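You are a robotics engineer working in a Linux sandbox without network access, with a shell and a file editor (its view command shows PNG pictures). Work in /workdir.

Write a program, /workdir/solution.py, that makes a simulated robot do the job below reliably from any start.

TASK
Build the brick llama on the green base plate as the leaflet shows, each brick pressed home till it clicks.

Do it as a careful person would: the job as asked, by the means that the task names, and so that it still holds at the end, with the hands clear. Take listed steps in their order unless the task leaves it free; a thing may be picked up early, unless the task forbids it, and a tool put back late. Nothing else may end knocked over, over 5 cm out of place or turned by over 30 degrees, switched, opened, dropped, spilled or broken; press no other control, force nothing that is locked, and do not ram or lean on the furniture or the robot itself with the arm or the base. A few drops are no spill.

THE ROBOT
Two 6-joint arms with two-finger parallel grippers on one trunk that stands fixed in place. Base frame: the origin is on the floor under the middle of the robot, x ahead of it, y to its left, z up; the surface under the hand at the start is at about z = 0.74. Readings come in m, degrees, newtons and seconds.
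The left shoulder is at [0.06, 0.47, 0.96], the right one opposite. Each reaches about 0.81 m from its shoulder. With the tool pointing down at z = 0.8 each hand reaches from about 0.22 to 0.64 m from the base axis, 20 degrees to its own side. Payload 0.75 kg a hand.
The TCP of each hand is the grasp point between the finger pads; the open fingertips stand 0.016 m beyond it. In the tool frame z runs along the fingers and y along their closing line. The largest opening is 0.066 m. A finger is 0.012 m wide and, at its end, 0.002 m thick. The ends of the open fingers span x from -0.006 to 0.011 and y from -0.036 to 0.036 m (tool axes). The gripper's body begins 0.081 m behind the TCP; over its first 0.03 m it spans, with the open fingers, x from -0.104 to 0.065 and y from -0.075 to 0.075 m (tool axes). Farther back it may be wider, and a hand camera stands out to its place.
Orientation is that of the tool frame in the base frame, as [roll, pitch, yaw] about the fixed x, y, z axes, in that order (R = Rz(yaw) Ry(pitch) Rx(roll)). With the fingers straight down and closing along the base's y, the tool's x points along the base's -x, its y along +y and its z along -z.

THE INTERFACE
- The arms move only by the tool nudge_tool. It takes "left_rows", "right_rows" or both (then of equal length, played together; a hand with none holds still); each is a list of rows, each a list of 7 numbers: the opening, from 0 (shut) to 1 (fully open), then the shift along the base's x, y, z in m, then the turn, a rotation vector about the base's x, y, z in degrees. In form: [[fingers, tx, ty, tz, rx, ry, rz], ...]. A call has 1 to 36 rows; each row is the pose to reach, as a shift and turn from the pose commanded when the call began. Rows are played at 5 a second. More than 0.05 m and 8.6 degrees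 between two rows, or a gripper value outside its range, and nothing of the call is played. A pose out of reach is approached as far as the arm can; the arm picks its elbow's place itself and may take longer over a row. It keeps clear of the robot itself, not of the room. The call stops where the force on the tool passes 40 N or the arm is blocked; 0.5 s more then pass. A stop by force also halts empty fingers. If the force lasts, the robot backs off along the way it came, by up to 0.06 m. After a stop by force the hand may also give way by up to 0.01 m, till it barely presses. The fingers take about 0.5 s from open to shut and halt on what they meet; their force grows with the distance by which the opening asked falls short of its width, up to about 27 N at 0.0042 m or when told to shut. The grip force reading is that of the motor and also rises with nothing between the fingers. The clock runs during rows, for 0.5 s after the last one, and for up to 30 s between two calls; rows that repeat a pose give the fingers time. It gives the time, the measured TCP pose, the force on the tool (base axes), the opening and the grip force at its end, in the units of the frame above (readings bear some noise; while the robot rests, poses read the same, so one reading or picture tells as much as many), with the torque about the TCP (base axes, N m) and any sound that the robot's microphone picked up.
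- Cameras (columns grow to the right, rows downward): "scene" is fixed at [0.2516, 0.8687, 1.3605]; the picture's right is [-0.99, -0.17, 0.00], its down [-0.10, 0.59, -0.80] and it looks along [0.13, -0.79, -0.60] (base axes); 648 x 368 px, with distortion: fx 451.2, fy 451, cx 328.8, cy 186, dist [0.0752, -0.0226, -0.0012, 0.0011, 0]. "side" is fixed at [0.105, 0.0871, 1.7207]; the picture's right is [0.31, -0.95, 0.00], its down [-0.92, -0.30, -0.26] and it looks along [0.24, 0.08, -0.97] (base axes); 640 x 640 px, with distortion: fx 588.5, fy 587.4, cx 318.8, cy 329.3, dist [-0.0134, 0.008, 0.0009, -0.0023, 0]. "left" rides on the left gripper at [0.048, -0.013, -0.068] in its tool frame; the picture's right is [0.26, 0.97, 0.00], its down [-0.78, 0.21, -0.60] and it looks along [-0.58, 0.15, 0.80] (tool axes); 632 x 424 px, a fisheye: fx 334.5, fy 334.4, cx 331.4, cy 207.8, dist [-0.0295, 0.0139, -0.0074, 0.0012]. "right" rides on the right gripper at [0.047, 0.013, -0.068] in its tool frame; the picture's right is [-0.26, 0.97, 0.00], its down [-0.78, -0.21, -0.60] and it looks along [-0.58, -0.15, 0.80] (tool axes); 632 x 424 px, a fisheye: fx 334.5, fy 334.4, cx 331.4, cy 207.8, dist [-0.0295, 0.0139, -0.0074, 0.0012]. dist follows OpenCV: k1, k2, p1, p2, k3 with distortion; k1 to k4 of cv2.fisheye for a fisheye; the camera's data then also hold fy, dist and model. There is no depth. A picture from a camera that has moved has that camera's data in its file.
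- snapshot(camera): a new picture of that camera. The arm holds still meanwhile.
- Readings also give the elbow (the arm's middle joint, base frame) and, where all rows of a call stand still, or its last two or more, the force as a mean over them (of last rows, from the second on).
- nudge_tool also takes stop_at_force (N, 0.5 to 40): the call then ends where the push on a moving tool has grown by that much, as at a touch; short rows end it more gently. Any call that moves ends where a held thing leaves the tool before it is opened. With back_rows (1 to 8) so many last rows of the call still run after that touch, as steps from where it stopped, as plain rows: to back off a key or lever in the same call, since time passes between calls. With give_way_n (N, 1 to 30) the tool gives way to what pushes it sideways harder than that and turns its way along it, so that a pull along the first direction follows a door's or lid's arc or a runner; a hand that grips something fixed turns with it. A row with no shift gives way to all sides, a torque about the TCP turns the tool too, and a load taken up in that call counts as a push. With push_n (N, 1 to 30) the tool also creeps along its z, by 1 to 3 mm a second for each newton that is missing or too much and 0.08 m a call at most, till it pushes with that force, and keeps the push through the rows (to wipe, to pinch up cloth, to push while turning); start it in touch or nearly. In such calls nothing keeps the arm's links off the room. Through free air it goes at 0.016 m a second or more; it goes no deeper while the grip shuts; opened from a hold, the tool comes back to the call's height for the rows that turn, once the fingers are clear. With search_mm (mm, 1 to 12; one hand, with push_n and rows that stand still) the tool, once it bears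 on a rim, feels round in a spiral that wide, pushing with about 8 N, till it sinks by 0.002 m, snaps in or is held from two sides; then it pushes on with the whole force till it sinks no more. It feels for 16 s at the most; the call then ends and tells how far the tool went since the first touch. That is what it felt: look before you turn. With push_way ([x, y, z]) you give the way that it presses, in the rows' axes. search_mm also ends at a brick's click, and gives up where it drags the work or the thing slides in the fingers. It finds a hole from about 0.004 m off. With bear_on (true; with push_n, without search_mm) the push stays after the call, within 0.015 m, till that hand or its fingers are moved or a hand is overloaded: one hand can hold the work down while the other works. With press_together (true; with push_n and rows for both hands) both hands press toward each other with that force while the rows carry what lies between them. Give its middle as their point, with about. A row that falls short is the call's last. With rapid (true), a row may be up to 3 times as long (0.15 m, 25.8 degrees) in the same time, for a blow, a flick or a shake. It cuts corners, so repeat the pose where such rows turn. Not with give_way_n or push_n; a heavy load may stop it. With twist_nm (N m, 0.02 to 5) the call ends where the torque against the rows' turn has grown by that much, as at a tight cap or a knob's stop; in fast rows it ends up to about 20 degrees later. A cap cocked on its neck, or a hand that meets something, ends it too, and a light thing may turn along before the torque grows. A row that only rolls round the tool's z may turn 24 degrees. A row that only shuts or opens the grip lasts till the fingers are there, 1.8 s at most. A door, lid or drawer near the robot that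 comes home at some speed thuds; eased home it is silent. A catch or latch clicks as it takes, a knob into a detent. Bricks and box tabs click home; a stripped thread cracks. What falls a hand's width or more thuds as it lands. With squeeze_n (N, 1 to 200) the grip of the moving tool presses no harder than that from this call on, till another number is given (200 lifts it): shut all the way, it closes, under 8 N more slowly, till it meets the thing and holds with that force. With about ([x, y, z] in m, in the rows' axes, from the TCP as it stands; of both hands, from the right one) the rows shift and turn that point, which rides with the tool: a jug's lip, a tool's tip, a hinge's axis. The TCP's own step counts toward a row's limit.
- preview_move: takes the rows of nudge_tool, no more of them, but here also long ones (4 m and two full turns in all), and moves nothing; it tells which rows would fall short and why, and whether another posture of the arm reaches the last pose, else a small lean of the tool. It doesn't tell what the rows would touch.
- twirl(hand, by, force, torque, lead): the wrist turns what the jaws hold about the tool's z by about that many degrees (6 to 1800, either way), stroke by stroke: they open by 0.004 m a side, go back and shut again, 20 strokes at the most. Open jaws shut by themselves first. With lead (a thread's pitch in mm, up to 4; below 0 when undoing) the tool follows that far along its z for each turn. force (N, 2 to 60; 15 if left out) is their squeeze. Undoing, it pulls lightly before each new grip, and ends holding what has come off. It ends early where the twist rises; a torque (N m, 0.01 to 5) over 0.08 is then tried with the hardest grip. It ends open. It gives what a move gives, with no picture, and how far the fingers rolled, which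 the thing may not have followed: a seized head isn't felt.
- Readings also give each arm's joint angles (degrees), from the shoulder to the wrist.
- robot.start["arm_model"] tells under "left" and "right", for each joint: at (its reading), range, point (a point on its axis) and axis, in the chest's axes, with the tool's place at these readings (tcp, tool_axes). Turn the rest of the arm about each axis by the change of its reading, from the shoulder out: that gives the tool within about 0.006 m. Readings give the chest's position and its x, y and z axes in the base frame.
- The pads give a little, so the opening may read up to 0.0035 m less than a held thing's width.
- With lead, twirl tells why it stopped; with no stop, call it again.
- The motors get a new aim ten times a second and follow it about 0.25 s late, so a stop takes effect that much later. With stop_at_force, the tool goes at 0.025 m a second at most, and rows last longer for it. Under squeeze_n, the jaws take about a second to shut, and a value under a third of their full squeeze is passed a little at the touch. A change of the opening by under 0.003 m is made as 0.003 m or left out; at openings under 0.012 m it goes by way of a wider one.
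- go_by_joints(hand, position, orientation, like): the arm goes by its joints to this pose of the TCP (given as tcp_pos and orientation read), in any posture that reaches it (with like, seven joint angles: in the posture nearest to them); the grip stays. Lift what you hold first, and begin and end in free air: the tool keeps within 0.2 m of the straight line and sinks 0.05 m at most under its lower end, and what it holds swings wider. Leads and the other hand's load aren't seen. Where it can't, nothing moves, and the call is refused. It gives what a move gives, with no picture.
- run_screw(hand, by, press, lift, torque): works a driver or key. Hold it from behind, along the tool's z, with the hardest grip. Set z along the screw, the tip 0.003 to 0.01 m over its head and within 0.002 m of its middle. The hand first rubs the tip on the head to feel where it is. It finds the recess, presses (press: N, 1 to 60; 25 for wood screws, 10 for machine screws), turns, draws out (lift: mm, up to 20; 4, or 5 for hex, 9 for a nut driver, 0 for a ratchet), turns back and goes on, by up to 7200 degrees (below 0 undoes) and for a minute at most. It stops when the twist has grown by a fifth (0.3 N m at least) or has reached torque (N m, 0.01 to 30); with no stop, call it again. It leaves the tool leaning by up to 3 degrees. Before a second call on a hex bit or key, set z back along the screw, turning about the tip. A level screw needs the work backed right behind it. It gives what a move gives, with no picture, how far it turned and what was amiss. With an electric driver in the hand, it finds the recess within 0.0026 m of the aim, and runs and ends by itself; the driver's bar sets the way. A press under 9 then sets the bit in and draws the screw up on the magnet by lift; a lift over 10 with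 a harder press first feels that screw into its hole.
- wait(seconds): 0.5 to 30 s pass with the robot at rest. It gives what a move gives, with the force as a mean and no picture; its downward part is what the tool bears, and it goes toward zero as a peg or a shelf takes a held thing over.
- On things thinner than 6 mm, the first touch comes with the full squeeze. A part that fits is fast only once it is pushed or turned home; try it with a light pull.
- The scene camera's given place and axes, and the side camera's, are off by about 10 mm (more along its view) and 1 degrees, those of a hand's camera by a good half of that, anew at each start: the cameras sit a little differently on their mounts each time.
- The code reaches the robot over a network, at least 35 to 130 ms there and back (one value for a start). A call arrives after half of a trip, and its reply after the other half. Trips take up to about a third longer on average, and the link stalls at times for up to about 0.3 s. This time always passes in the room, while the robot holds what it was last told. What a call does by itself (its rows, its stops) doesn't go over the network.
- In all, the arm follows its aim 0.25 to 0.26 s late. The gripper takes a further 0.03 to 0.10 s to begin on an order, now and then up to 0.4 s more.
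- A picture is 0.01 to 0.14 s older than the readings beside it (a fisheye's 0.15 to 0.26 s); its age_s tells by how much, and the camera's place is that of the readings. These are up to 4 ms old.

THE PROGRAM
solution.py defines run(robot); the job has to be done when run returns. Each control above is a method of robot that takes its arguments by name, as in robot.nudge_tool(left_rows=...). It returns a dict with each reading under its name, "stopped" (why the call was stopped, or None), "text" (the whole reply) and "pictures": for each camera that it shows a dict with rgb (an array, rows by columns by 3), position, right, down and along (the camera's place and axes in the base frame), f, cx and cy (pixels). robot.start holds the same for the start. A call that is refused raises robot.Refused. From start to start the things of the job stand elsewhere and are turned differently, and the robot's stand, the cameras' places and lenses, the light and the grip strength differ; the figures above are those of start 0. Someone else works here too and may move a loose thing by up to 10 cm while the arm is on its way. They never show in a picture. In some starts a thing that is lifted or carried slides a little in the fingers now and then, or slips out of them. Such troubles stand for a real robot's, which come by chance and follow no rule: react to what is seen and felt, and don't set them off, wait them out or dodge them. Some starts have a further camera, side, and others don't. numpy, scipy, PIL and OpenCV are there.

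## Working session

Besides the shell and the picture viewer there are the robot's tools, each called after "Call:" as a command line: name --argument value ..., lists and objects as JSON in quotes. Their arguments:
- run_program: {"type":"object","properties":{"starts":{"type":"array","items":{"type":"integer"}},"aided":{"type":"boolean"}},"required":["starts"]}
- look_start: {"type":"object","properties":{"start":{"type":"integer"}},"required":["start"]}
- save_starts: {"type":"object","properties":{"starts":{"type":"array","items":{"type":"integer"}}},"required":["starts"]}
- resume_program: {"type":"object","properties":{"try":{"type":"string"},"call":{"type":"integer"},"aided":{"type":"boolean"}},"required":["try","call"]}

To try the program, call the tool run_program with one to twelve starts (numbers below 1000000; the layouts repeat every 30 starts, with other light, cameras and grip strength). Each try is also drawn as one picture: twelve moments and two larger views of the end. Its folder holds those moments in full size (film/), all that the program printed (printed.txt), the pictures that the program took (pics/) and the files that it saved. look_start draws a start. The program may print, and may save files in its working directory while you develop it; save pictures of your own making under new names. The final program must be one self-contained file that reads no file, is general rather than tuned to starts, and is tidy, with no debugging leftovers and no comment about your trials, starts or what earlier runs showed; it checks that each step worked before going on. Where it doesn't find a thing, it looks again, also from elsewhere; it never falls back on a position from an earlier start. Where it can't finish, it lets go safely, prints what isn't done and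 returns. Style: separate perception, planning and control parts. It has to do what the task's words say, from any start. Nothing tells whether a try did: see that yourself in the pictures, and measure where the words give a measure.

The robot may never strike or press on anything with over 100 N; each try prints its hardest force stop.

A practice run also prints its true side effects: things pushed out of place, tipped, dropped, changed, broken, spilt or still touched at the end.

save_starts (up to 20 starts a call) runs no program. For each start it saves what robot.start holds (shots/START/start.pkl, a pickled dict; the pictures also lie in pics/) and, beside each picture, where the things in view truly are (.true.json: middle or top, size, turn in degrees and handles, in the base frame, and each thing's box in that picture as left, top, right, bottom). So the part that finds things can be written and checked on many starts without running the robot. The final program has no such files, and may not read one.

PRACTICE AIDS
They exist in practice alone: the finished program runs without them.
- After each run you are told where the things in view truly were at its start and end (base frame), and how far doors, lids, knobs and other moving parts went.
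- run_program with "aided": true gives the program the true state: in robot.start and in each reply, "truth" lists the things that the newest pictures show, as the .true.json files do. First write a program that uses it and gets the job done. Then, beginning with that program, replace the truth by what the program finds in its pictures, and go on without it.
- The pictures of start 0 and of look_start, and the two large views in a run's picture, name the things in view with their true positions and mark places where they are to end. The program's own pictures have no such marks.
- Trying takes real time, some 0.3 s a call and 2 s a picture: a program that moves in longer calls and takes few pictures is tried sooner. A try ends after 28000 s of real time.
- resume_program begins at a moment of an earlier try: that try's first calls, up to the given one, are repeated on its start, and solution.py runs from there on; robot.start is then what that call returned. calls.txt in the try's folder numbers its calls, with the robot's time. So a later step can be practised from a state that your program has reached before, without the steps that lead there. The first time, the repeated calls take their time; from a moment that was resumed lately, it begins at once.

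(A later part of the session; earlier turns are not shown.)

Call:
run_program --starts '[210,211,212,213,214,215,216,217,218,219,220,221]'

```text
start 210: the program ran to its end; ended at 775 s after 347 calls; force stops 0; side effects: none; picture: runs/067_start210/film.png
truly, at the start (base frame, m): green base plate middle [0.509, 0.143, 0.751], turned 171.0 degrees; brown two-by-two brick middle [0.399, 0.068, 0.758], turned -172.0 degrees; brown two-by-two brick middle [0.36, 0.121, 0.758], turned 7.0 degrees; white two-by-two brick middle [0.282, -0.053, 0.758], turned 20.0 degrees; white two-by-two brick middle [0.461, -0.059, 0.758], turned -169.0 degrees; white two-by-six brick middle [0.484, 0.274, 0.758], turned 88.0 degrees; white two-by-two sloped brick middle [0.341, 0.238, 0.758], turned -89.0 degrees; red two-by-two brick middle [0.568, 0.225, 0.758], turned -22.0 degrees; white two-by-three brick middle [0.566, -0.081, 0.758], turned 69.0 degrees; yellow round brick middle [0.287, 0.06, 0.758], turned -114.0 degrees; pink two-by-two brick middle [0.331, 0.294, 0.758], turned 152.0 degrees; white two-by-two brick middle [0.431, 0.406, 0.756], turned 171.0 degrees; beige two-by-three brick middle [0.567, 0.008, 0.758], turned 119.0 degrees; white two-by-two sloped brick middle [0.273, 0.419, 0.752], turned 176.0 degrees; brown one-by-two brick middle [0.413, 0.325, 0.758], turned -163.0 degrees; folded teal t-shirt middle [0.455, -0.24, 0.771], turned -89.0 degrees
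truly, at the end (base frame, m): green base plate middle [0.509, 0.143, 0.751], turned 172.0 degrees; brown two-by-two brick middle [0.557, 0.136, 0.764], turned -98.0 degrees; brown two-by-two brick middle [0.494, 0.145, 0.764], turned 82.0 degrees; white two-by-two brick middle [0.493, 0.145, 0.783], turned 82.0 degrees; white two-by-two brick middle [0.477, 0.147, 0.86], turned -98.0 degrees; white two-by-six brick middle [0.525, 0.141, 0.803], turned 172.0 degrees; white two-by-two sloped brick middle [0.461, 0.149, 0.899], turned 172.0 degrees; red two-by-two brick middle [0.525, 0.141, 0.822], turned -8.0 degrees; white two-by-three brick middle [0.485, 0.146, 0.822], turned 172.0 degrees; yellow round brick middle [0.525, 0.141, 0.841], turned -98.0 degrees; pink two-by-two brick middle [0.477, 0.147, 0.841], turned 172.0 degrees; white two-by-two brick middle [0.557, 0.136, 0.783], turned 82.0 degrees; beige two-by-three brick middle [0.469, 0.148, 0.879], turned 172.0 degrees; white two-by-two sloped brick middle [0.557, 0.136, 0.822], turned -8.0 degrees; brown one-by-two brick middle [0.485, 0.146, 0.899], turned -98.0 degrees; tennis ball middle [0.442, 0.523, 0.778], turned 102.0 degrees
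The llama is built.

start 211: the program ran to its end; ended at 858 s after 400 calls; force stops 0; side effects: none; picture: runs/067_start211/film.png
truly, at the start (base frame, m): green base plate middle [0.501, 0.057, 0.751], turned 96.0 degrees; brown two-by-two brick middle [0.592, 0.072, 0.758], turned -23.0 degrees; brown two-by-two brick middle [0.407, 0.058, 0.758], turned 99.0 degrees; white two-by-two brick middle [0.56, 0.182, 0.758], turned 169.0 degrees; white two-by-two brick middle [0.315, 0.004, 0.758], turned -41.0 degrees; white two-by-six brick middle [0.534, 0.295, 0.758], turned 89.0 degrees; white two-by-two sloped brick middle [0.329, 0.066, 0.758], turned -53.0 degrees; red two-by-two brick middle [0.509, 0.177, 0.758], turned -10.0 degrees; white two-by-three brick middle [0.477, -0.081, 0.758], turned 52.0 degrees; yellow round brick middle [0.556, -0.116, 0.758], turned 177.0 degrees; pink two-by-two brick middle [0.612, 0.268, 0.758], turned 155.0 degrees; white two-by-two brick middle [0.436, 0.178, 0.758], turned -33.0 degrees; beige two-by-three brick middle [0.351, 0.147, 0.758], turned -177.0 degrees; white two-by-two sloped brick middle [0.325, 0.316, 0.758], turned 31.0 degrees; brown one-by-two brick middle [0.3, 0.262, 0.758], turned 174.0 degrees; tennis ball middle [0.432, 0.45, 0.778], turned 103.0 degrees
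truly, at the end (base frame, m): green base plate middle [0.422, 0.253, 0.751], turned 1.0 degrees; brown two-by-two brick middle [0.374, 0.252, 0.764], turned 91.0 degrees; brown two-by-two brick middle [0.438, 0.253, 0.764], turned 1.0 degrees; white two-by-two brick middle [0.454, 0.254, 0.86], turned -179.0 degrees; white two-by-two brick middle [0.438, 0.253, 0.783], turned 1.0 degrees; white two-by-six brick middle [0.406, 0.253, 0.803], turned -179.0 degrees; white two-by-two sloped brick middle [0.47, 0.254, 0.899], turned 1.0 degrees; red two-by-two brick middle [0.406, 0.253, 0.822], turned 1.0 degrees; white two-by-three brick middle [0.446, 0.253, 0.822], turned -179.0 degrees; yellow round brick middle [0.406, 0.253, 0.841], turned -89.0 degrees; pink two-by-two brick middle [0.454, 0.254, 0.841], turned -179.0 degrees; white two-by-two brick middle [0.374, 0.252, 0.783], turned 1.0 degrees; beige two-by-three brick middle [0.462, 0.254, 0.879], turned -179.0 degrees; white two-by-two sloped brick middle [0.374, 0.252, 0.822], turned -179.0 degrees; brown one-by-two brick middle [0.446, 0.254, 0.899], turned 91.0 degrees; tennis ball middle [0.432, 0.45, 0.778], turned 103.0 degrees
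Mishap: the brown 2x2 cannot be brought to its seat as it is held.
The llama is built.

start 212: the program ran to its end; ended at 857 s after 372 calls; force stops 0; side effects: none; picture: runs/067_start212/film.png
truly, at the start (base frame, m): green base plate middle [0.513, -0.009, 0.751], turned -122.0 degrees; brown two-by-two brick middle [0.302, -0.001, 0.758], turned 100.0 degrees; brown two-by-two brick middle [0.322, -0.076, 0.758], turned -147.0 degrees; white two-by-two brick middle [0.353, 0.022, 0.758], turned 7.0 degrees; white two-by-two brick middle [0.386, -0.117, 0.758], turned 88.0 degrees; white two-by-six brick middle [0.478, 0.224, 0.758], turned 163.0 degrees; white two-by-two sloped brick middle [0.48, 0.118, 0.758], turned 160.0 degrees; red two-by-two brick middle [0.292, 0.126, 0.758], turned -71.0 degrees; white two-by-three brick middle [0.482, -0.155, 0.758], turned 16.0 degrees; yellow round brick middle [0.409, 0.088, 0.758], turned 8.0 degrees; pink two-by-two brick middle [0.349, 0.232, 0.758], turned 94.0 degrees; white two-by-two brick middle [0.587, 0.116, 0.758], turned 133.0 degrees; beige two-by-three brick middle [0.383, -0.056, 0.758], turned -74.0 degrees; white two-by-two sloped brick middle [0.407, 0.04, 0.758], turned -174.0 degrees; brown one-by-two brick middle [0.284, 0.269, 0.752], turned 156.0 degrees; tennis ball middle [0.463, 0.37, 0.778], turned 98.0 degrees
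truly, at the end (base frame, m): green base plate middle [0.357, 0.131, 0.751], turned -135.0 degrees; brown two-by-two brick middle [0.392, 0.165, 0.764], turned 135.0 degrees; brown two-by-two brick middle [0.346, 0.12, 0.764], turned -135.0 degrees; white two-by-two brick middle [0.392, 0.165, 0.783], turned 45.0 degrees; white two-by-two brick middle [0.334, 0.109, 0.86], turned 135.0 degrees; white two-by-six brick middle [0.369, 0.142, 0.803], turned 45.0 degrees; white two-by-two sloped brick middle [0.392, 0.165, 0.822], turned 45.0 degrees; red two-by-two brick middle [0.369, 0.143, 0.822], turned 135.0 degrees; white two-by-three brick middle [0.34, 0.114, 0.822], turned 45.0 degrees; yellow round brick middle [0.369, 0.143, 0.841], turned 45.0 degrees; pink two-by-two brick middle [0.334, 0.109, 0.841], turned 135.0 degrees; white two-by-two brick middle [0.346, 0.12, 0.783], turned 135.0 degrees; beige two-by-three brick middle [0.329, 0.103, 0.879], turned -135.0 degrees; white two-by-two sloped brick middle [0.323, 0.098, 0.899], turned -135.0 degrees; brown one-by-two brick middle [0.34, 0.114, 0.899], turned 135.0 degrees; folded teal t-shirt middle [0.455, -0.39, 0.771], turned -89.0 degrees
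The llama is built.

start 213: the program ran to its end; ended at 756 s after 342 calls; force stops 0; side effects: none; picture: runs/067_start213/film.png
truly, at the start (base frame, m): green base plate middle [0.43, 0.066, 0.751], turned -90.0 degrees; brown two-by-two brick middle [0.503, -0.022, 0.758], turned 73.0 degrees; brown two-by-two brick middle [0.327, -0.047, 0.758], turned -40.0 degrees; white two-by-two brick middle [0.284, 0.032, 0.758], turned 177.0 degrees; white two-by-two brick middle [0.421, -0.167, 0.758], turned 12.0 degrees; white two-by-six brick middle [0.457, 0.226, 0.758], turned 174.0 degrees; white two-by-two sloped brick middle [0.588, 0.109, 0.758], turned 106.0 degrees; red two-by-two brick middle [0.53, 0.133, 0.758], turned 164.0 degrees; white two-by-three brick middle [0.565, 0.21, 0.758], turned -97.0 degrees; yellow round brick middle [0.271, -0.018, 0.758], turned -163.0 degrees; pink two-by-two brick middle [0.575, 0.273, 0.758], turned 29.0 degrees; white two-by-two brick middle [0.556, 0.022, 0.758], turned -79.0 degrees; beige two-by-three brick middle [0.489, -0.125, 0.758], turned -133.0 degrees; white two-by-two sloped brick middle [0.277, 0.099, 0.758], turned -110.0 degrees; brown one-by-two brick middle [0.326, 0.192, 0.758], turned 65.0 degrees; tennis ball middle [0.512, 0.414, 0.778], turned 117.0 degrees
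truly, at the end (base frame, m): green base plate middle [0.43, 0.068, 0.751], turned -90.0 degrees; brown two-by-two brick middle [0.431, 0.02, 0.764], turned 90.0 degrees; brown two-by-two brick middle [0.43, 0.084, 0.764], turned -90.0 degrees; white two-by-two brick middle [0.43, 0.084, 0.783], turned -180.0 degrees; white two-by-two brick middle [0.431, 0.02, 0.783], turned 90.0 degrees; white two-by-six brick middle [0.43, 0.052, 0.803], turned 90.0 degrees; white two-by-two sloped brick middle [0.429, 0.117, 0.899], turned 91.0 degrees; red two-by-two brick middle [0.43, 0.052, 0.822], turned 90.0 degrees; white two-by-three brick middle [0.43, 0.092, 0.822], turned -90.0 degrees; yellow round brick middle [0.43, 0.052, 0.841], turned -180.0 degrees; pink two-by-two brick middle [0.43, 0.1, 0.841], turned 0.0 degrees; white two-by-two brick middle [0.43, 0.101, 0.86], turned -89.0 degrees; beige two-by-three brick middle [0.43, 0.109, 0.879], turned -89.0 degrees; white two-by-two sloped brick middle [0.43, 0.02, 0.822], turned -90.0 degrees; brown one-by-two brick middle [0.43, 0.093, 0.899], turned -179.0 degrees; folded teal t-shirt middle [0.455, -0.34, 0.771], turned -89.0 degrees
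The llama is built.

start 214: the program ran to its end; ended at 995 s after 432 calls; force stops 0; side effects: none; picture: runs/067_start214/film.png
truly, at the start (base frame, m): green base plate middle [0.456, 0.016, 0.751], turned -91.0 degrees; brown two-by-two brick middle [0.579, -0.197, 0.758], turned -87.0 degrees; brown two-by-two brick middle [0.454, -0.175, 0.758], turned -145.0 degrees; white two-by-two brick middle [0.552, -0.029, 0.758], turned -48.0 degrees; white two-by-two brick middle [0.363, -0.092, 0.758], turned 1.0 degrees; white two-by-six brick middle [0.555, 0.17, 0.758], turned -112.0 degrees; white two-by-two sloped brick middle [0.328, 0.088, 0.758], turned 6.0 degrees; red two-by-two brick middle [0.376, 0.257, 0.758], turned 158.0 degrees; white two-by-three brick middle [0.527, -0.115, 0.758], turned 17.0 degrees; yellow round brick middle [0.289, -0.164, 0.758], turned -104.0 degrees; pink two-by-two brick middle [0.283, -0.083, 0.758], turned 99.0 degrees; white two-by-two brick middle [0.325, 0.01, 0.758], turned -179.0 degrees; beige two-by-three brick middle [0.431, -0.108, 0.758], turned -177.0 degrees; white two-by-two sloped brick middle [0.356, -0.041, 0.758], turned 105.0 degrees; brown one-by-two brick middle [0.397, 0.189, 0.758], turned 38.0 degrees; folded teal t-shirt middle [0.455, -0.39, 0.771], turned -89.0 degrees
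truly, at the end (base frame, m): green base plate middle [0.434, 0.08, 0.751], turned -119.0 degrees; brown two-by-two brick middle [0.411, 0.038, 0.764], turned -29.0 degrees; brown two-by-two brick middle [0.442, 0.094, 0.764], turned 61.0 degrees; white two-by-two brick middle [0.449, 0.108, 0.86], turned 61.0 degrees; white two-by-two brick middle [0.411, 0.038, 0.783], turned -29.0 degrees; white two-by-six brick middle [0.426, 0.066, 0.803], turned -119.0 degrees; white two-by-two sloped brick middle [0.41, 0.038, 0.822], turned -119.0 degrees; red two-by-two brick middle [0.426, 0.066, 0.822], turned 151.0 degrees; white two-by-three brick middle [0.446, 0.101, 0.822], turned 61.0 degrees; yellow round brick middle [0.426, 0.066, 0.841], turned -29.0 degrees; pink two-by-two brick middle [0.449, 0.108, 0.841], turned 151.0 degrees; white two-by-two brick middle [0.442, 0.094, 0.783], turned -119.0 degrees; beige two-by-three brick middle [0.453, 0.115, 0.879], turned 61.0 degrees; white two-by-two sloped brick middle [0.457, 0.123, 0.899], turned 61.0 degrees; brown one-by-two brick middle [0.445, 0.102, 0.899], turned 151.0 degrees; folded teal t-shirt middle [0.455, -0.39, 0.771], turned -89.0 degrees
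truly, parts that move: linen box right latch turns from 0 (shut) to 120 (open) degrees: 118 at the start, 118 to 118 on the way, 118 at the end
The llama is built.

start 215: the program ran to its end; ended at 912 s after 372 calls; force stops 0; side effects: none; picture: runs/067_start215/film.png
truly, at the start (base frame, m): green base plate middle [0.418, 0.088, 0.751], turned 180.0 degrees; brown two-by-two brick middle [0.568, 0.161, 0.758], turned 61.0 degrees; brown two-by-two brick middle [0.467, 0.205, 0.758], turned 67.0 degrees; white two-by-two brick middle [0.5, 0.016, 0.758], turned 109.0 degrees; white two-by-two brick middle [0.403, 0.166, 0.758], turned -135.0 degrees; white two-by-six brick middle [0.554, 0.342, 0.758], turned 88.0 degrees; white two-by-two sloped brick middle [0.644, 0.114, 0.758], turned -174.0 degrees; red two-by-two brick middle [0.355, 0.42, 0.755], turned 38.0 degrees; white two-by-three brick middle [0.423, -0.052, 0.758], turned -58.0 degrees; yellow round brick middle [0.326, 0.158, 0.758], turned -135.0 degrees; pink two-by-two brick middle [0.426, 0.408, 0.756], turned 31.0 degrees; white two-by-two brick middle [0.612, 0.339, 0.758], turned -132.0 degrees; beige two-by-three brick middle [0.348, -0.119, 0.755], turned -61.0 degrees; white two-by-two sloped brick middle [0.371, 0.245, 0.758], turned -153.0 degrees; brown one-by-two brick middle [0.32, 0.295, 0.758], turned -116.0 degrees; folded teal t-shirt middle [0.505, -0.24, 0.771], turned -89.0 degrees
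truly, at the end (base frame, m): green base plate middle [0.416, 0.09, 0.751], turned 179.0 degrees; brown two-by-two brick middle [0.464, 0.089, 0.764], turned 89.0 degrees; brown two-by-two brick middle [0.4, 0.09, 0.764], turned -1.0 degrees; white two-by-two brick middle [0.384, 0.09, 0.86], turned 179.0 degrees; white two-by-two brick middle [0.464, 0.089, 0.783], turned -91.0 degrees; white two-by-six brick middle [0.432, 0.09, 0.803], turned 179.0 degrees; white two-by-two sloped brick middle [0.368, 0.09, 0.899], turned 179.0 degrees; red two-by-two brick middle [0.432, 0.09, 0.822], turned -91.0 degrees; white two-by-three brick middle [0.392, 0.09, 0.822], turned 179.0 degrees; yellow round brick middle [0.432, 0.09, 0.841], turned 179.0 degrees; pink two-by-two brick middle [0.384, 0.09, 0.841], turned -91.0 degrees; white two-by-two brick middle [0.4, 0.09, 0.783], turned 179.0 degrees; beige two-by-three brick middle [0.376, 0.09, 0.879], turned 179.0 degrees; white two-by-two sloped brick middle [0.464, 0.089, 0.822], turned -1.0 degrees; brown one-by-two brick middle [0.392, 0.09, 0.899], turned -91.0 degrees; tennis ball middle [0.487, 0.537, 0.778], turned 88.0 degrees
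The llama is built.

start 216: the program ran to its end; ended at 872 s after 397 calls; force stops 0; side effects: none; picture: runs/067_start216/film.png
truly, at the start (base frame, m): green base plate middle [0.501, 0.021, 0.751], turned 154.0 degrees; brown two-by-two brick middle [0.368, -0.217, 0.758], turned -85.0 degrees; brown two-by-two brick middle [0.595, -0.092, 0.758], turned 111.0 degrees; white two-by-two brick middle [0.287, -0.244, 0.758], turned 112.0 degrees; white two-by-two brick middle [0.335, 0.018, 0.758], turned -158.0 degrees; white two-by-six brick middle [0.575, 0.171, 0.758], turned 139.0 degrees; white two-by-two sloped brick middle [0.478, 0.206, 0.758], turned -44.0 degrees; red two-by-two brick middle [0.351, 0.239, 0.758], turned 106.0 degrees; white two-by-three brick middle [0.512, -0.129, 0.758], turned -132.0 degrees; yellow round brick middle [0.378, 0.093, 0.758], turned -119.0 degrees; pink two-by-two brick middle [0.291, 0.16, 0.758], turned -106.0 degrees; white two-by-two brick middle [0.353, -0.098, 0.758], turned 132.0 degrees; beige two-by-three brick middle [0.275, 0.016, 0.758], turned -95.0 degrees; white two-by-two sloped brick middle [0.322, 0.083, 0.758], turned -8.0 degrees; brown one-by-two brick middle [0.398, 0.268, 0.755], turned 111.0 degrees; blue play board middle [0.566, 0.003, 0.743], turned -90.0 degrees
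truly, at the end (base frame, m): green base plate middle [0.438, 0.127, 0.751], turned 136.0 degrees; brown two-by-two brick middle [0.427, 0.138, 0.764], turned -44.0 degrees; brown two-by-two brick middle [0.473, 0.094, 0.764], turned -134.0 degrees; white two-by-two brick middle [0.415, 0.149, 0.86], turned -44.0 degrees; white two-by-two brick middle [0.427, 0.138, 0.783], turned -134.0 degrees; white two-by-six brick middle [0.45, 0.116, 0.803], turned 136.0 degrees; white two-by-two sloped brick middle [0.403, 0.16, 0.899], turned 136.0 degrees; red two-by-two brick middle [0.45, 0.116, 0.822], turned 136.0 degrees; white two-by-three brick middle [0.421, 0.144, 0.822], turned 136.0 degrees; yellow round brick middle [0.45, 0.116, 0.841], turned 136.0 degrees; pink two-by-two brick middle [0.415, 0.149, 0.841], turned -134.0 degrees; white two-by-two brick middle [0.473, 0.094, 0.783], turned 136.0 degrees; beige two-by-three brick middle [0.409, 0.155, 0.879], turned -44.0 degrees; white two-by-two sloped brick middle [0.473, 0.094, 0.822], turned -44.0 degrees; brown one-by-two brick middle [0.421, 0.144, 0.899], turned 46.0 degrees; folded teal t-shirt middle [0.455, -0.39, 0.771], turned -89.0 degrees
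truly, parts that move: linen box right latch turns from 0 (shut) to 120 (open) degrees: 118 at the start, 118 to 118 on the way, 118 at the end
The llama is built.

start 217: the program ran to its end; ended at 926 s after 381 calls; force stops 0; side effects: none; picture: runs/067_start217/film.png
truly, at the start (base frame, m): green base plate middle [0.443, 0.099, 0.751], turned -90.0 degrees; brown two-by-two brick middle [0.533, -0.017, 0.758], turned -17.0 degrees; brown two-by-two brick middle [0.571, -0.142, 0.758], turned -87.0 degrees; white two-by-two brick middle [0.326, 0.112, 0.758], turned 178.0 degrees; white two-by-two brick middle [0.553, 0.046, 0.758], turned -175.0 degrees; white two-by-six brick middle [0.501, 0.223, 0.758], turned -19.0 degrees; white two-by-two sloped brick middle [0.546, 0.137, 0.758], turned -118.0 degrees; red two-by-two brick middle [0.537, 0.311, 0.758], turned 178.0 degrees; white two-by-three brick middle [0.384, -0.114, 0.758], turned -111.0 degrees; yellow round brick middle [0.446, -0.12, 0.758], turned 22.0 degrees; pink two-by-two brick middle [0.324, 0.168, 0.758], turned -178.0 degrees; white two-by-two brick middle [0.274, 0.115, 0.758], turned -64.0 degrees; beige two-by-three brick middle [0.307, -0.095, 0.758], turned -116.0 degrees; white two-by-two sloped brick middle [0.411, 0.271, 0.758], turned -146.0 degrees; brown one-by-two brick middle [0.373, 0.348, 0.758], turned 36.0 degrees; tennis ball middle [0.463, 0.421, 0.778], turned 92.0 degrees
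truly, at the end (base frame, m): green base plate middle [0.447, 0.097, 0.751], turned -90.0 degrees; brown two-by-two brick middle [0.446, 0.049, 0.764], turned 0.0 degrees; brown two-by-two brick middle [0.447, 0.113, 0.764], turned 90.0 degrees; white two-by-two brick middle [0.447, 0.113, 0.783], turned -90.0 degrees; white two-by-two brick middle [0.447, 0.129, 0.86], turned -90.0 degrees; white two-by-six brick middle [0.447, 0.081, 0.803], turned -90.0 degrees; white two-by-two sloped brick middle [0.447, 0.145, 0.899], turned 90.0 degrees; red two-by-two brick middle [0.447, 0.081, 0.822], turned 180.0 degrees; white two-by-three brick middle [0.447, 0.121, 0.822], turned 90.0 degrees; yellow round brick middle [0.446, 0.08, 0.841], turned 180.0 degrees; pink two-by-two brick middle [0.447, 0.129, 0.841], turned -90.0 degrees; white two-by-two brick middle [0.446, 0.049, 0.783], turned -90.0 degrees; beige two-by-three brick middle [0.447, 0.137, 0.879], turned 90.0 degrees; white two-by-two sloped brick middle [0.446, 0.049, 0.822], turned -90.0 degrees; brown one-by-two brick middle [0.447, 0.121, 0.899], turned -1.0 degrees; tennis ball middle [0.463, 0.421, 0.778], turned 92.0 degrees
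Mishap: the white slope is not in the fingers.
The llama is built.

start 218: the program ran to its end; ended at 875 s after 404 calls; force stops 0; side effects: none; picture: runs/067_start218/film.png
truly, at the start (base frame, m): green base plate middle [0.519, 0.193, 0.751], turned -78.0 degrees; brown two-by-two brick middle [0.509, 0.033, 0.758], turned 1.0 degrees; brown two-by-two brick middle [0.445, -0.087, 0.758], turned -117.0 degrees; white two-by-two brick middle [0.583, 0.026, 0.758], turned 1.0 degrees; white two-by-two brick middle [0.346, -0.069, 0.758], turned 61.0 degrees; white two-by-six brick middle [0.32, 0.104, 0.758], turned -157.0 degrees; white two-by-two sloped brick middle [0.414, 0.15, 0.758], turned -28.0 degrees; red two-by-two brick middle [0.486, 0.404, 0.757], turned -145.0 degrees; white two-by-three brick middle [0.424, 0.074, 0.758], turned -131.0 degrees; yellow round brick middle [0.415, 0.294, 0.758], turned -137.0 degrees; pink two-by-two brick middle [0.602, 0.211, 0.758], turned 147.0 degrees; white two-by-two brick middle [0.495, 0.315, 0.758], turned -164.0 degrees; beige two-by-three brick middle [0.354, 0.231, 0.758], turned 15.0 degrees; white two-by-two sloped brick middle [0.596, 0.147, 0.758], turned 85.0 degrees; brown one-by-two brick middle [0.323, 0.419, 0.752], turned 23.0 degrees; tennis ball middle [0.444, 0.538, 0.778], turned 94.0 degrees
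truly, at the end (base frame, m): green base plate middle [0.523, 0.189, 0.751], turned -77.0 degrees; brown two-by-two brick middle [0.519, 0.204, 0.764], turned 103.0 degrees; brown two-by-two brick middle [0.534, 0.142, 0.764], turned -167.0 degrees; white two-by-two brick middle [0.515, 0.22, 0.86], turned 13.0 degrees; white two-by-two brick middle [0.519, 0.204, 0.783], turned -77.0 degrees; white two-by-six brick middle [0.527, 0.173, 0.803], turned 103.0 degrees; white two-by-two sloped brick middle [0.534, 0.142, 0.822], turned -77.0 degrees; red two-by-two brick middle [0.526, 0.173, 0.822], turned -167.0 degrees; white two-by-three brick middle [0.517, 0.212, 0.822], turned -77.0 degrees; yellow round brick middle [0.526, 0.173, 0.841], turned -167.0 degrees; pink two-by-two brick middle [0.515, 0.22, 0.841], turned 103.0 degrees; white two-by-two brick middle [0.534, 0.142, 0.783], turned 103.0 degrees; beige two-by-three brick middle [0.514, 0.228, 0.879], turned -77.0 degrees; white two-by-two sloped brick middle [0.512, 0.235, 0.899], turned 103.0 degrees; brown one-by-two brick middle [0.517, 0.212, 0.899], turned 13.0 degrees; tennis ball middle [0.444, 0.538, 0.778], turned 94.0 degrees
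Mishap: the yellow round is not in the fingers.
The llama is built.

start 219: the program ran to its end; ended at 895 s after 408 calls; force stops 0; side effects: none; picture: runs/067_start219/film.png
truly, at the start (base frame, m): green base plate middle [0.589, 0.12, 0.751], turned 5.0 degrees; brown two-by-two brick middle [0.624, 0.037, 0.758], turned -107.0 degrees; brown two-by-two brick middle [0.32, -0.083, 0.758], turned 1.0 degrees; white two-by-two brick middle [0.332, 0.035, 0.758], turned -51.0 degrees; white two-by-two brick middle [0.5, -0.11, 0.758], turned 126.0 degrees; white two-by-six brick middle [0.421, 0.366, 0.756], turned -166.0 degrees; white two-by-two sloped brick middle [0.488, 0.219, 0.758], turned 37.0 degrees; red two-by-two brick middle [0.414, 0.128, 0.758], turned -77.0 degrees; white two-by-three brick middle [0.469, 0.138, 0.758], turned 76.0 degrees; yellow round brick middle [0.553, -0.021, 0.758], turned -54.0 degrees; pink two-by-two brick middle [0.517, 0.3, 0.758], turned 157.0 degrees; white two-by-two brick middle [0.431, -0.026, 0.758], turned -2.0 degrees; beige two-by-three brick middle [0.607, -0.126, 0.758], turned 97.0 degrees; white two-by-two sloped brick middle [0.326, 0.208, 0.758], turned -44.0 degrees; brown one-by-two brick middle [0.328, 0.117, 0.758], turned 76.0 degrees; folded teal t-shirt middle [0.505, -0.289, 0.771], turned -89.0 degrees
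truly, at the end (base frame, m): green base plate middle [0.384, 0.238, 0.751], turned -75.0 degrees; brown two-by-two brick middle [0.397, 0.192, 0.764], turned 105.0 degrees; brown two-by-two brick middle [0.38, 0.253, 0.764], turned 15.0 degrees; white two-by-two brick middle [0.397, 0.192, 0.783], turned -75.0 degrees; white two-by-two brick middle [0.375, 0.269, 0.86], turned -75.0 degrees; white two-by-six brick middle [0.388, 0.223, 0.803], turned 105.0 degrees; white two-by-two sloped brick middle [0.397, 0.192, 0.822], turned -75.0 degrees; red two-by-two brick middle [0.388, 0.223, 0.822], turned -75.0 degrees; white two-by-three brick middle [0.378, 0.261, 0.822], turned 106.0 degrees; yellow round brick middle [0.388, 0.223, 0.841], turned -75.0 degrees; pink two-by-two brick middle [0.375, 0.269, 0.841], turned 105.0 degrees; white two-by-two brick middle [0.38, 0.253, 0.783], turned 16.0 degrees; beige two-by-three brick middle [0.373, 0.277, 0.879], turned 106.0 degrees; white two-by-two sloped brick middle [0.371, 0.284, 0.899], turned 106.0 degrees; brown one-by-two brick middle [0.378, 0.261, 0.899], turned 16.0 degrees; tennis ball middle [0.584, 0.475, 0.778], turned 88.0 degrees
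The llama is built.

start 220: the program ran to its end; ended at 921 s after 417 calls; force stops 0; side effects: none; picture: runs/067_start220/film.png
truly, at the start (base frame, m): green base plate middle [0.428, 0.106, 0.751], turned 56.0 degrees; brown two-by-two brick middle [0.429, -0.026, 0.758], turned 92.0 degrees; brown two-by-two brick middle [0.339, -0.131, 0.758], turned 40.0 degrees; white two-by-two brick middle [0.562, -0.059, 0.758], turned -144.0 degrees; white two-by-two brick middle [0.619, -0.023, 0.758], turned -132.0 degrees; white two-by-six brick middle [0.358, 0.36, 0.757], turned -88.0 degrees; white two-by-two sloped brick middle [0.595, 0.202, 0.758], turned -81.0 degrees; red two-by-two brick middle [0.58, 0.147, 0.758], turned 132.0 degrees; white two-by-three brick middle [0.449, -0.125, 0.758], turned 125.0 degrees; yellow round brick middle [0.567, -0.138, 0.758], turned 140.0 degrees; pink two-by-two brick middle [0.48, 0.263, 0.758], turned -4.0 degrees; white two-by-two brick middle [0.37, 0.238, 0.758], turned -91.0 degrees; beige two-by-three brick middle [0.559, 0.075, 0.758], turned 143.0 degrees; white two-by-two sloped brick middle [0.622, 0.31, 0.758], turned -116.0 degrees; brown one-by-two brick middle [0.327, 0.2, 0.758], turned 110.0 degrees; blue play board middle [0.615, 0.1, 0.743], turned -90.0 degrees
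truly, at the end (base frame, m): green base plate middle [0.432, 0.104, 0.751], turned 56.0 degrees; brown two-by-two brick middle [0.44, 0.117, 0.764], turned 146.0 degrees; brown two-by-two brick middle [0.405, 0.064, 0.764], turned 56.0 degrees; white two-by-two brick middle [0.441, 0.117, 0.783], turned -34.0 degrees; white two-by-two brick middle [0.45, 0.129, 0.86], turned -34.0 degrees; white two-by-six brick middle [0.423, 0.09, 0.803], turned -124.0 degrees; white two-by-two sloped brick middle [0.46, 0.142, 0.899], turned 57.0 degrees; red two-by-two brick middle [0.423, 0.09, 0.822], turned 146.0 degrees; white two-by-three brick middle [0.445, 0.123, 0.822], turned 56.0 degrees; yellow round brick middle [0.423, 0.09, 0.841], turned -124.0 degrees; pink two-by-two brick middle [0.45, 0.13, 0.841], turned -34.0 degrees; white two-by-two brick middle [0.405, 0.064, 0.783], turned -124.0 degrees; beige two-by-three brick middle [0.455, 0.136, 0.879], turned 57.0 degrees; white two-by-two sloped brick middle [0.405, 0.064, 0.822], turned -124.0 degrees; brown one-by-two brick middle [0.447, 0.122, 0.899], turned 146.0 degrees; tennis ball middle [0.593, 0.466, 0.778], turned 82.0 degrees
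The llama is built.

start 221: the program ran to its end; ended at 908 s after 391 calls; force stops 0; side effects: none; picture: runs/067_start221/film.png
truly, at the start (base frame, m): green base plate middle [0.472, 0.032, 0.751], turned -2.0 degrees; brown two-by-two brick middle [0.574, 0.208, 0.758], turned -130.0 degrees; brown two-by-two brick middle [0.328, -0.013, 0.758], turned 170.0 degrees; white two-by-two brick middle [0.475, -0.087, 0.758], turned 73.0 degrees; white two-by-two brick middle [0.341, 0.071, 0.758], turned -101.0 degrees; white two-by-six brick middle [0.62, 0.316, 0.758], turned 76.0 degrees; white two-by-two sloped brick middle [0.538, 0.13, 0.758], turned -153.0 degrees; red two-by-two brick middle [0.373, 0.213, 0.758], turned -65.0 degrees; white two-by-three brick middle [0.302, -0.136, 0.757], turned -13.0 degrees; yellow round brick middle [0.615, -0.05, 0.758], turned -112.0 degrees; pink two-by-two brick middle [0.508, 0.315, 0.758], turned 75.0 degrees; white two-by-two brick middle [0.378, 0.36, 0.758], turned -23.0 degrees; beige two-by-three brick middle [0.565, -0.115, 0.758], turned -139.0 degrees; white two-by-two sloped brick middle [0.448, 0.296, 0.758], turned -34.0 degrees; brown one-by-two brick middle [0.311, 0.305, 0.758], turned 75.0 degrees; folded teal t-shirt middle [0.455, -0.29, 0.771], turned -89.0 degrees
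truly, at the end (base frame, m): green base plate middle [0.449, 0.143, 0.751], turned 60.0 degrees; brown two-by-two brick middle [0.472, 0.185, 0.764], turned -120.0 degrees; brown two-by-two brick middle [0.441, 0.13, 0.764], turned -120.0 degrees; white two-by-two brick middle [0.432, 0.116, 0.86], turned 151.0 degrees; white two-by-two brick middle [0.441, 0.13, 0.783], turned -120.0 degrees; white two-by-six brick middle [0.456, 0.157, 0.803], turned 60.0 degrees; white two-by-two sloped brick middle [0.472, 0.185, 0.822], turned 60.0 degrees; red two-by-two brick middle [0.456, 0.157, 0.822], turned -30.0 degrees; white two-by-three brick middle [0.436, 0.123, 0.822], turned -120.0 degrees; yellow round brick middle [0.456, 0.157, 0.841], turned -30.0 degrees; pink two-by-two brick middle [0.432, 0.116, 0.841], turned 60.0 degrees; white two-by-two brick middle [0.472, 0.185, 0.783], turned -30.0 degrees; beige two-by-three brick middle [0.428, 0.109, 0.879], turned -119.0 degrees; white two-by-two sloped brick middle [0.424, 0.102, 0.898], turned -119.0 degrees; brown one-by-two brick middle [0.436, 0.122, 0.899], turned 150.0 degrees; tennis ball middle [0.542, 0.447, 0.778], turned 88.0 degrees
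The llama is built.
```

```bash
cd /workdir; python3 - <<'E'
import glob
for run in ('067_start217','067_start218'):
    L=[l.split() for l in open(f'runs/{run}/calls.txt')]
    L=[(int(l[0]),float(l[1]),l[3]) for l in L if l and l[0].isdigit()]
    pics=sorted(f.split('/')[-1][:-4] for f in glob.glob(f'runs/{run}/pics/*.png') if '/000' not in f)
    k=0;out=[];last=0
    for i,(n,t,w) in enumerate(L):
        if w=='snapshot':
            dt=L[i+1][1]-t if i+1<len(L) else 0
            if t>300: out.append('%s/%d%s'%(pics[k].replace('_left','L').replace('_right','R'),n-last-1,'(+%.0f)'%dt if dt>8.5 else ''))
            k+=1;last=n
    print(run,' '.join(out))
E
cmp solution.py dev/cand_065.py && cmp solution.py runs/067_start217/solution.py && echo same
```

```text
067_start217 120L/2 122L/1 124L/1 131L/5 136L/4 140L/2 142L/1 144L/1 146L/1 153L/5 158L/4 162L/2 164L/1 166L/1 168L/1 171L/2 173L/1 175L/1 182L/5 187L/4 191L/2 193L/1 195L/1 201L/5 207L/4 210L/2 212L/1 214L/1 221L/5 229L/6(+10) 231L/1(+16) 234L/1(+11) 236L/1 241L/4 245L/2 247L/1 249L/1 251L/1 258R/6 264R/4 272L/6 277L/4 280L/2 282L/1 284L/1 286L/1 294R/6 299R/4 306L/5 311L/4 314L/2 316L/1 318L/1 325L/5 330L/4 333L/2 335L/1 337L/1 344L/5 349L/4 352L/2 354L/1 356L/1 358L/1 364L/5 370L/4 373L/2 375L/1 377L/1 383L/5 389L/4 392L/2 394L/1 396L/1 402L/5 410L/6 413L/2 415L/1 417L/1 423L/5 425L/1
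067_start218 126L/1 129L/1 131L/1 137L/5 143L/4 146L/2 148L/1 151L/1 157L/5 164L/5 167L/2 170L/1 172L/1 175L/2 177L/1 183L/5 189L/4 192L/2 194L/1 196L/1 203L/5 208L/4 212L/2 214L/1 216L/1 218L/1 224L/5 230L/4 233L/2 235L/1 237L/1 240L/2 243L/1 246L/2 248L/1 250L/1 251L/0 253L/1 256L/2 259L/2 262L/2 265L/1 267L/1 269L/1 271L/1 273L/1 275L/1 277L/1 279L/1 286L/5 291L/4 294L/2 296L/1 298L/1 305L/5 312L/6 314L/1 320L/4 323L/2 325L/1 327L/1 333L/5 339L/4 342L/2 344L/1 346L/1 348L/1 350L/1 356L/5 362L/4 367L/4 372L/4 376L/2 378L/1 380L/1 386L/5 391L/4 394L/2 397L/1 399L/1 405L/5 410L/4 413L/2 415L/1 417L/1 424L/5 429L/4 432L/2 434L/1 436L/1 438L/1 445L/5 447L/1
same
```

```bash
cd /workdir && python3 - <<'E'
import cv2,numpy as np
ims=[]
for run,ns in (('067_start217',[221,229,231]),('067_start218',[305,312,314])):
  for n in ns:
    im=cv2.imread(f'runs/{run}/pics/{n}_left.png');im=np.uint8(255*(im/255.)**0.7);cv2.putText(im,run[-3:]+':'+str(n),(8,410),0,1,(0,255,255),2);ims.append(im)
cv2.imwrite('/tmp/v217.png',cv2.resize(np.vstack([np.hstack(ims[i:i+3]) for i in (0,3)]),None,fx=.7,fy=.7,interpolation=cv2.INTER_AREA))
E
```

```text
(no output)
```

View /tmp/v217.png

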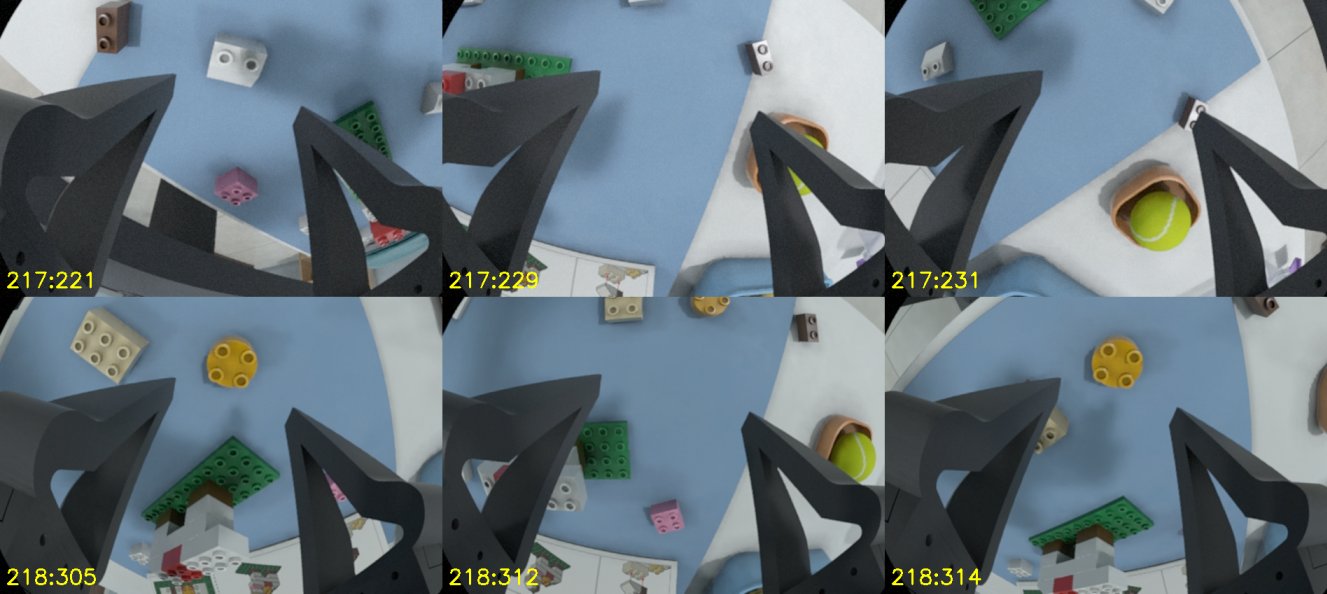

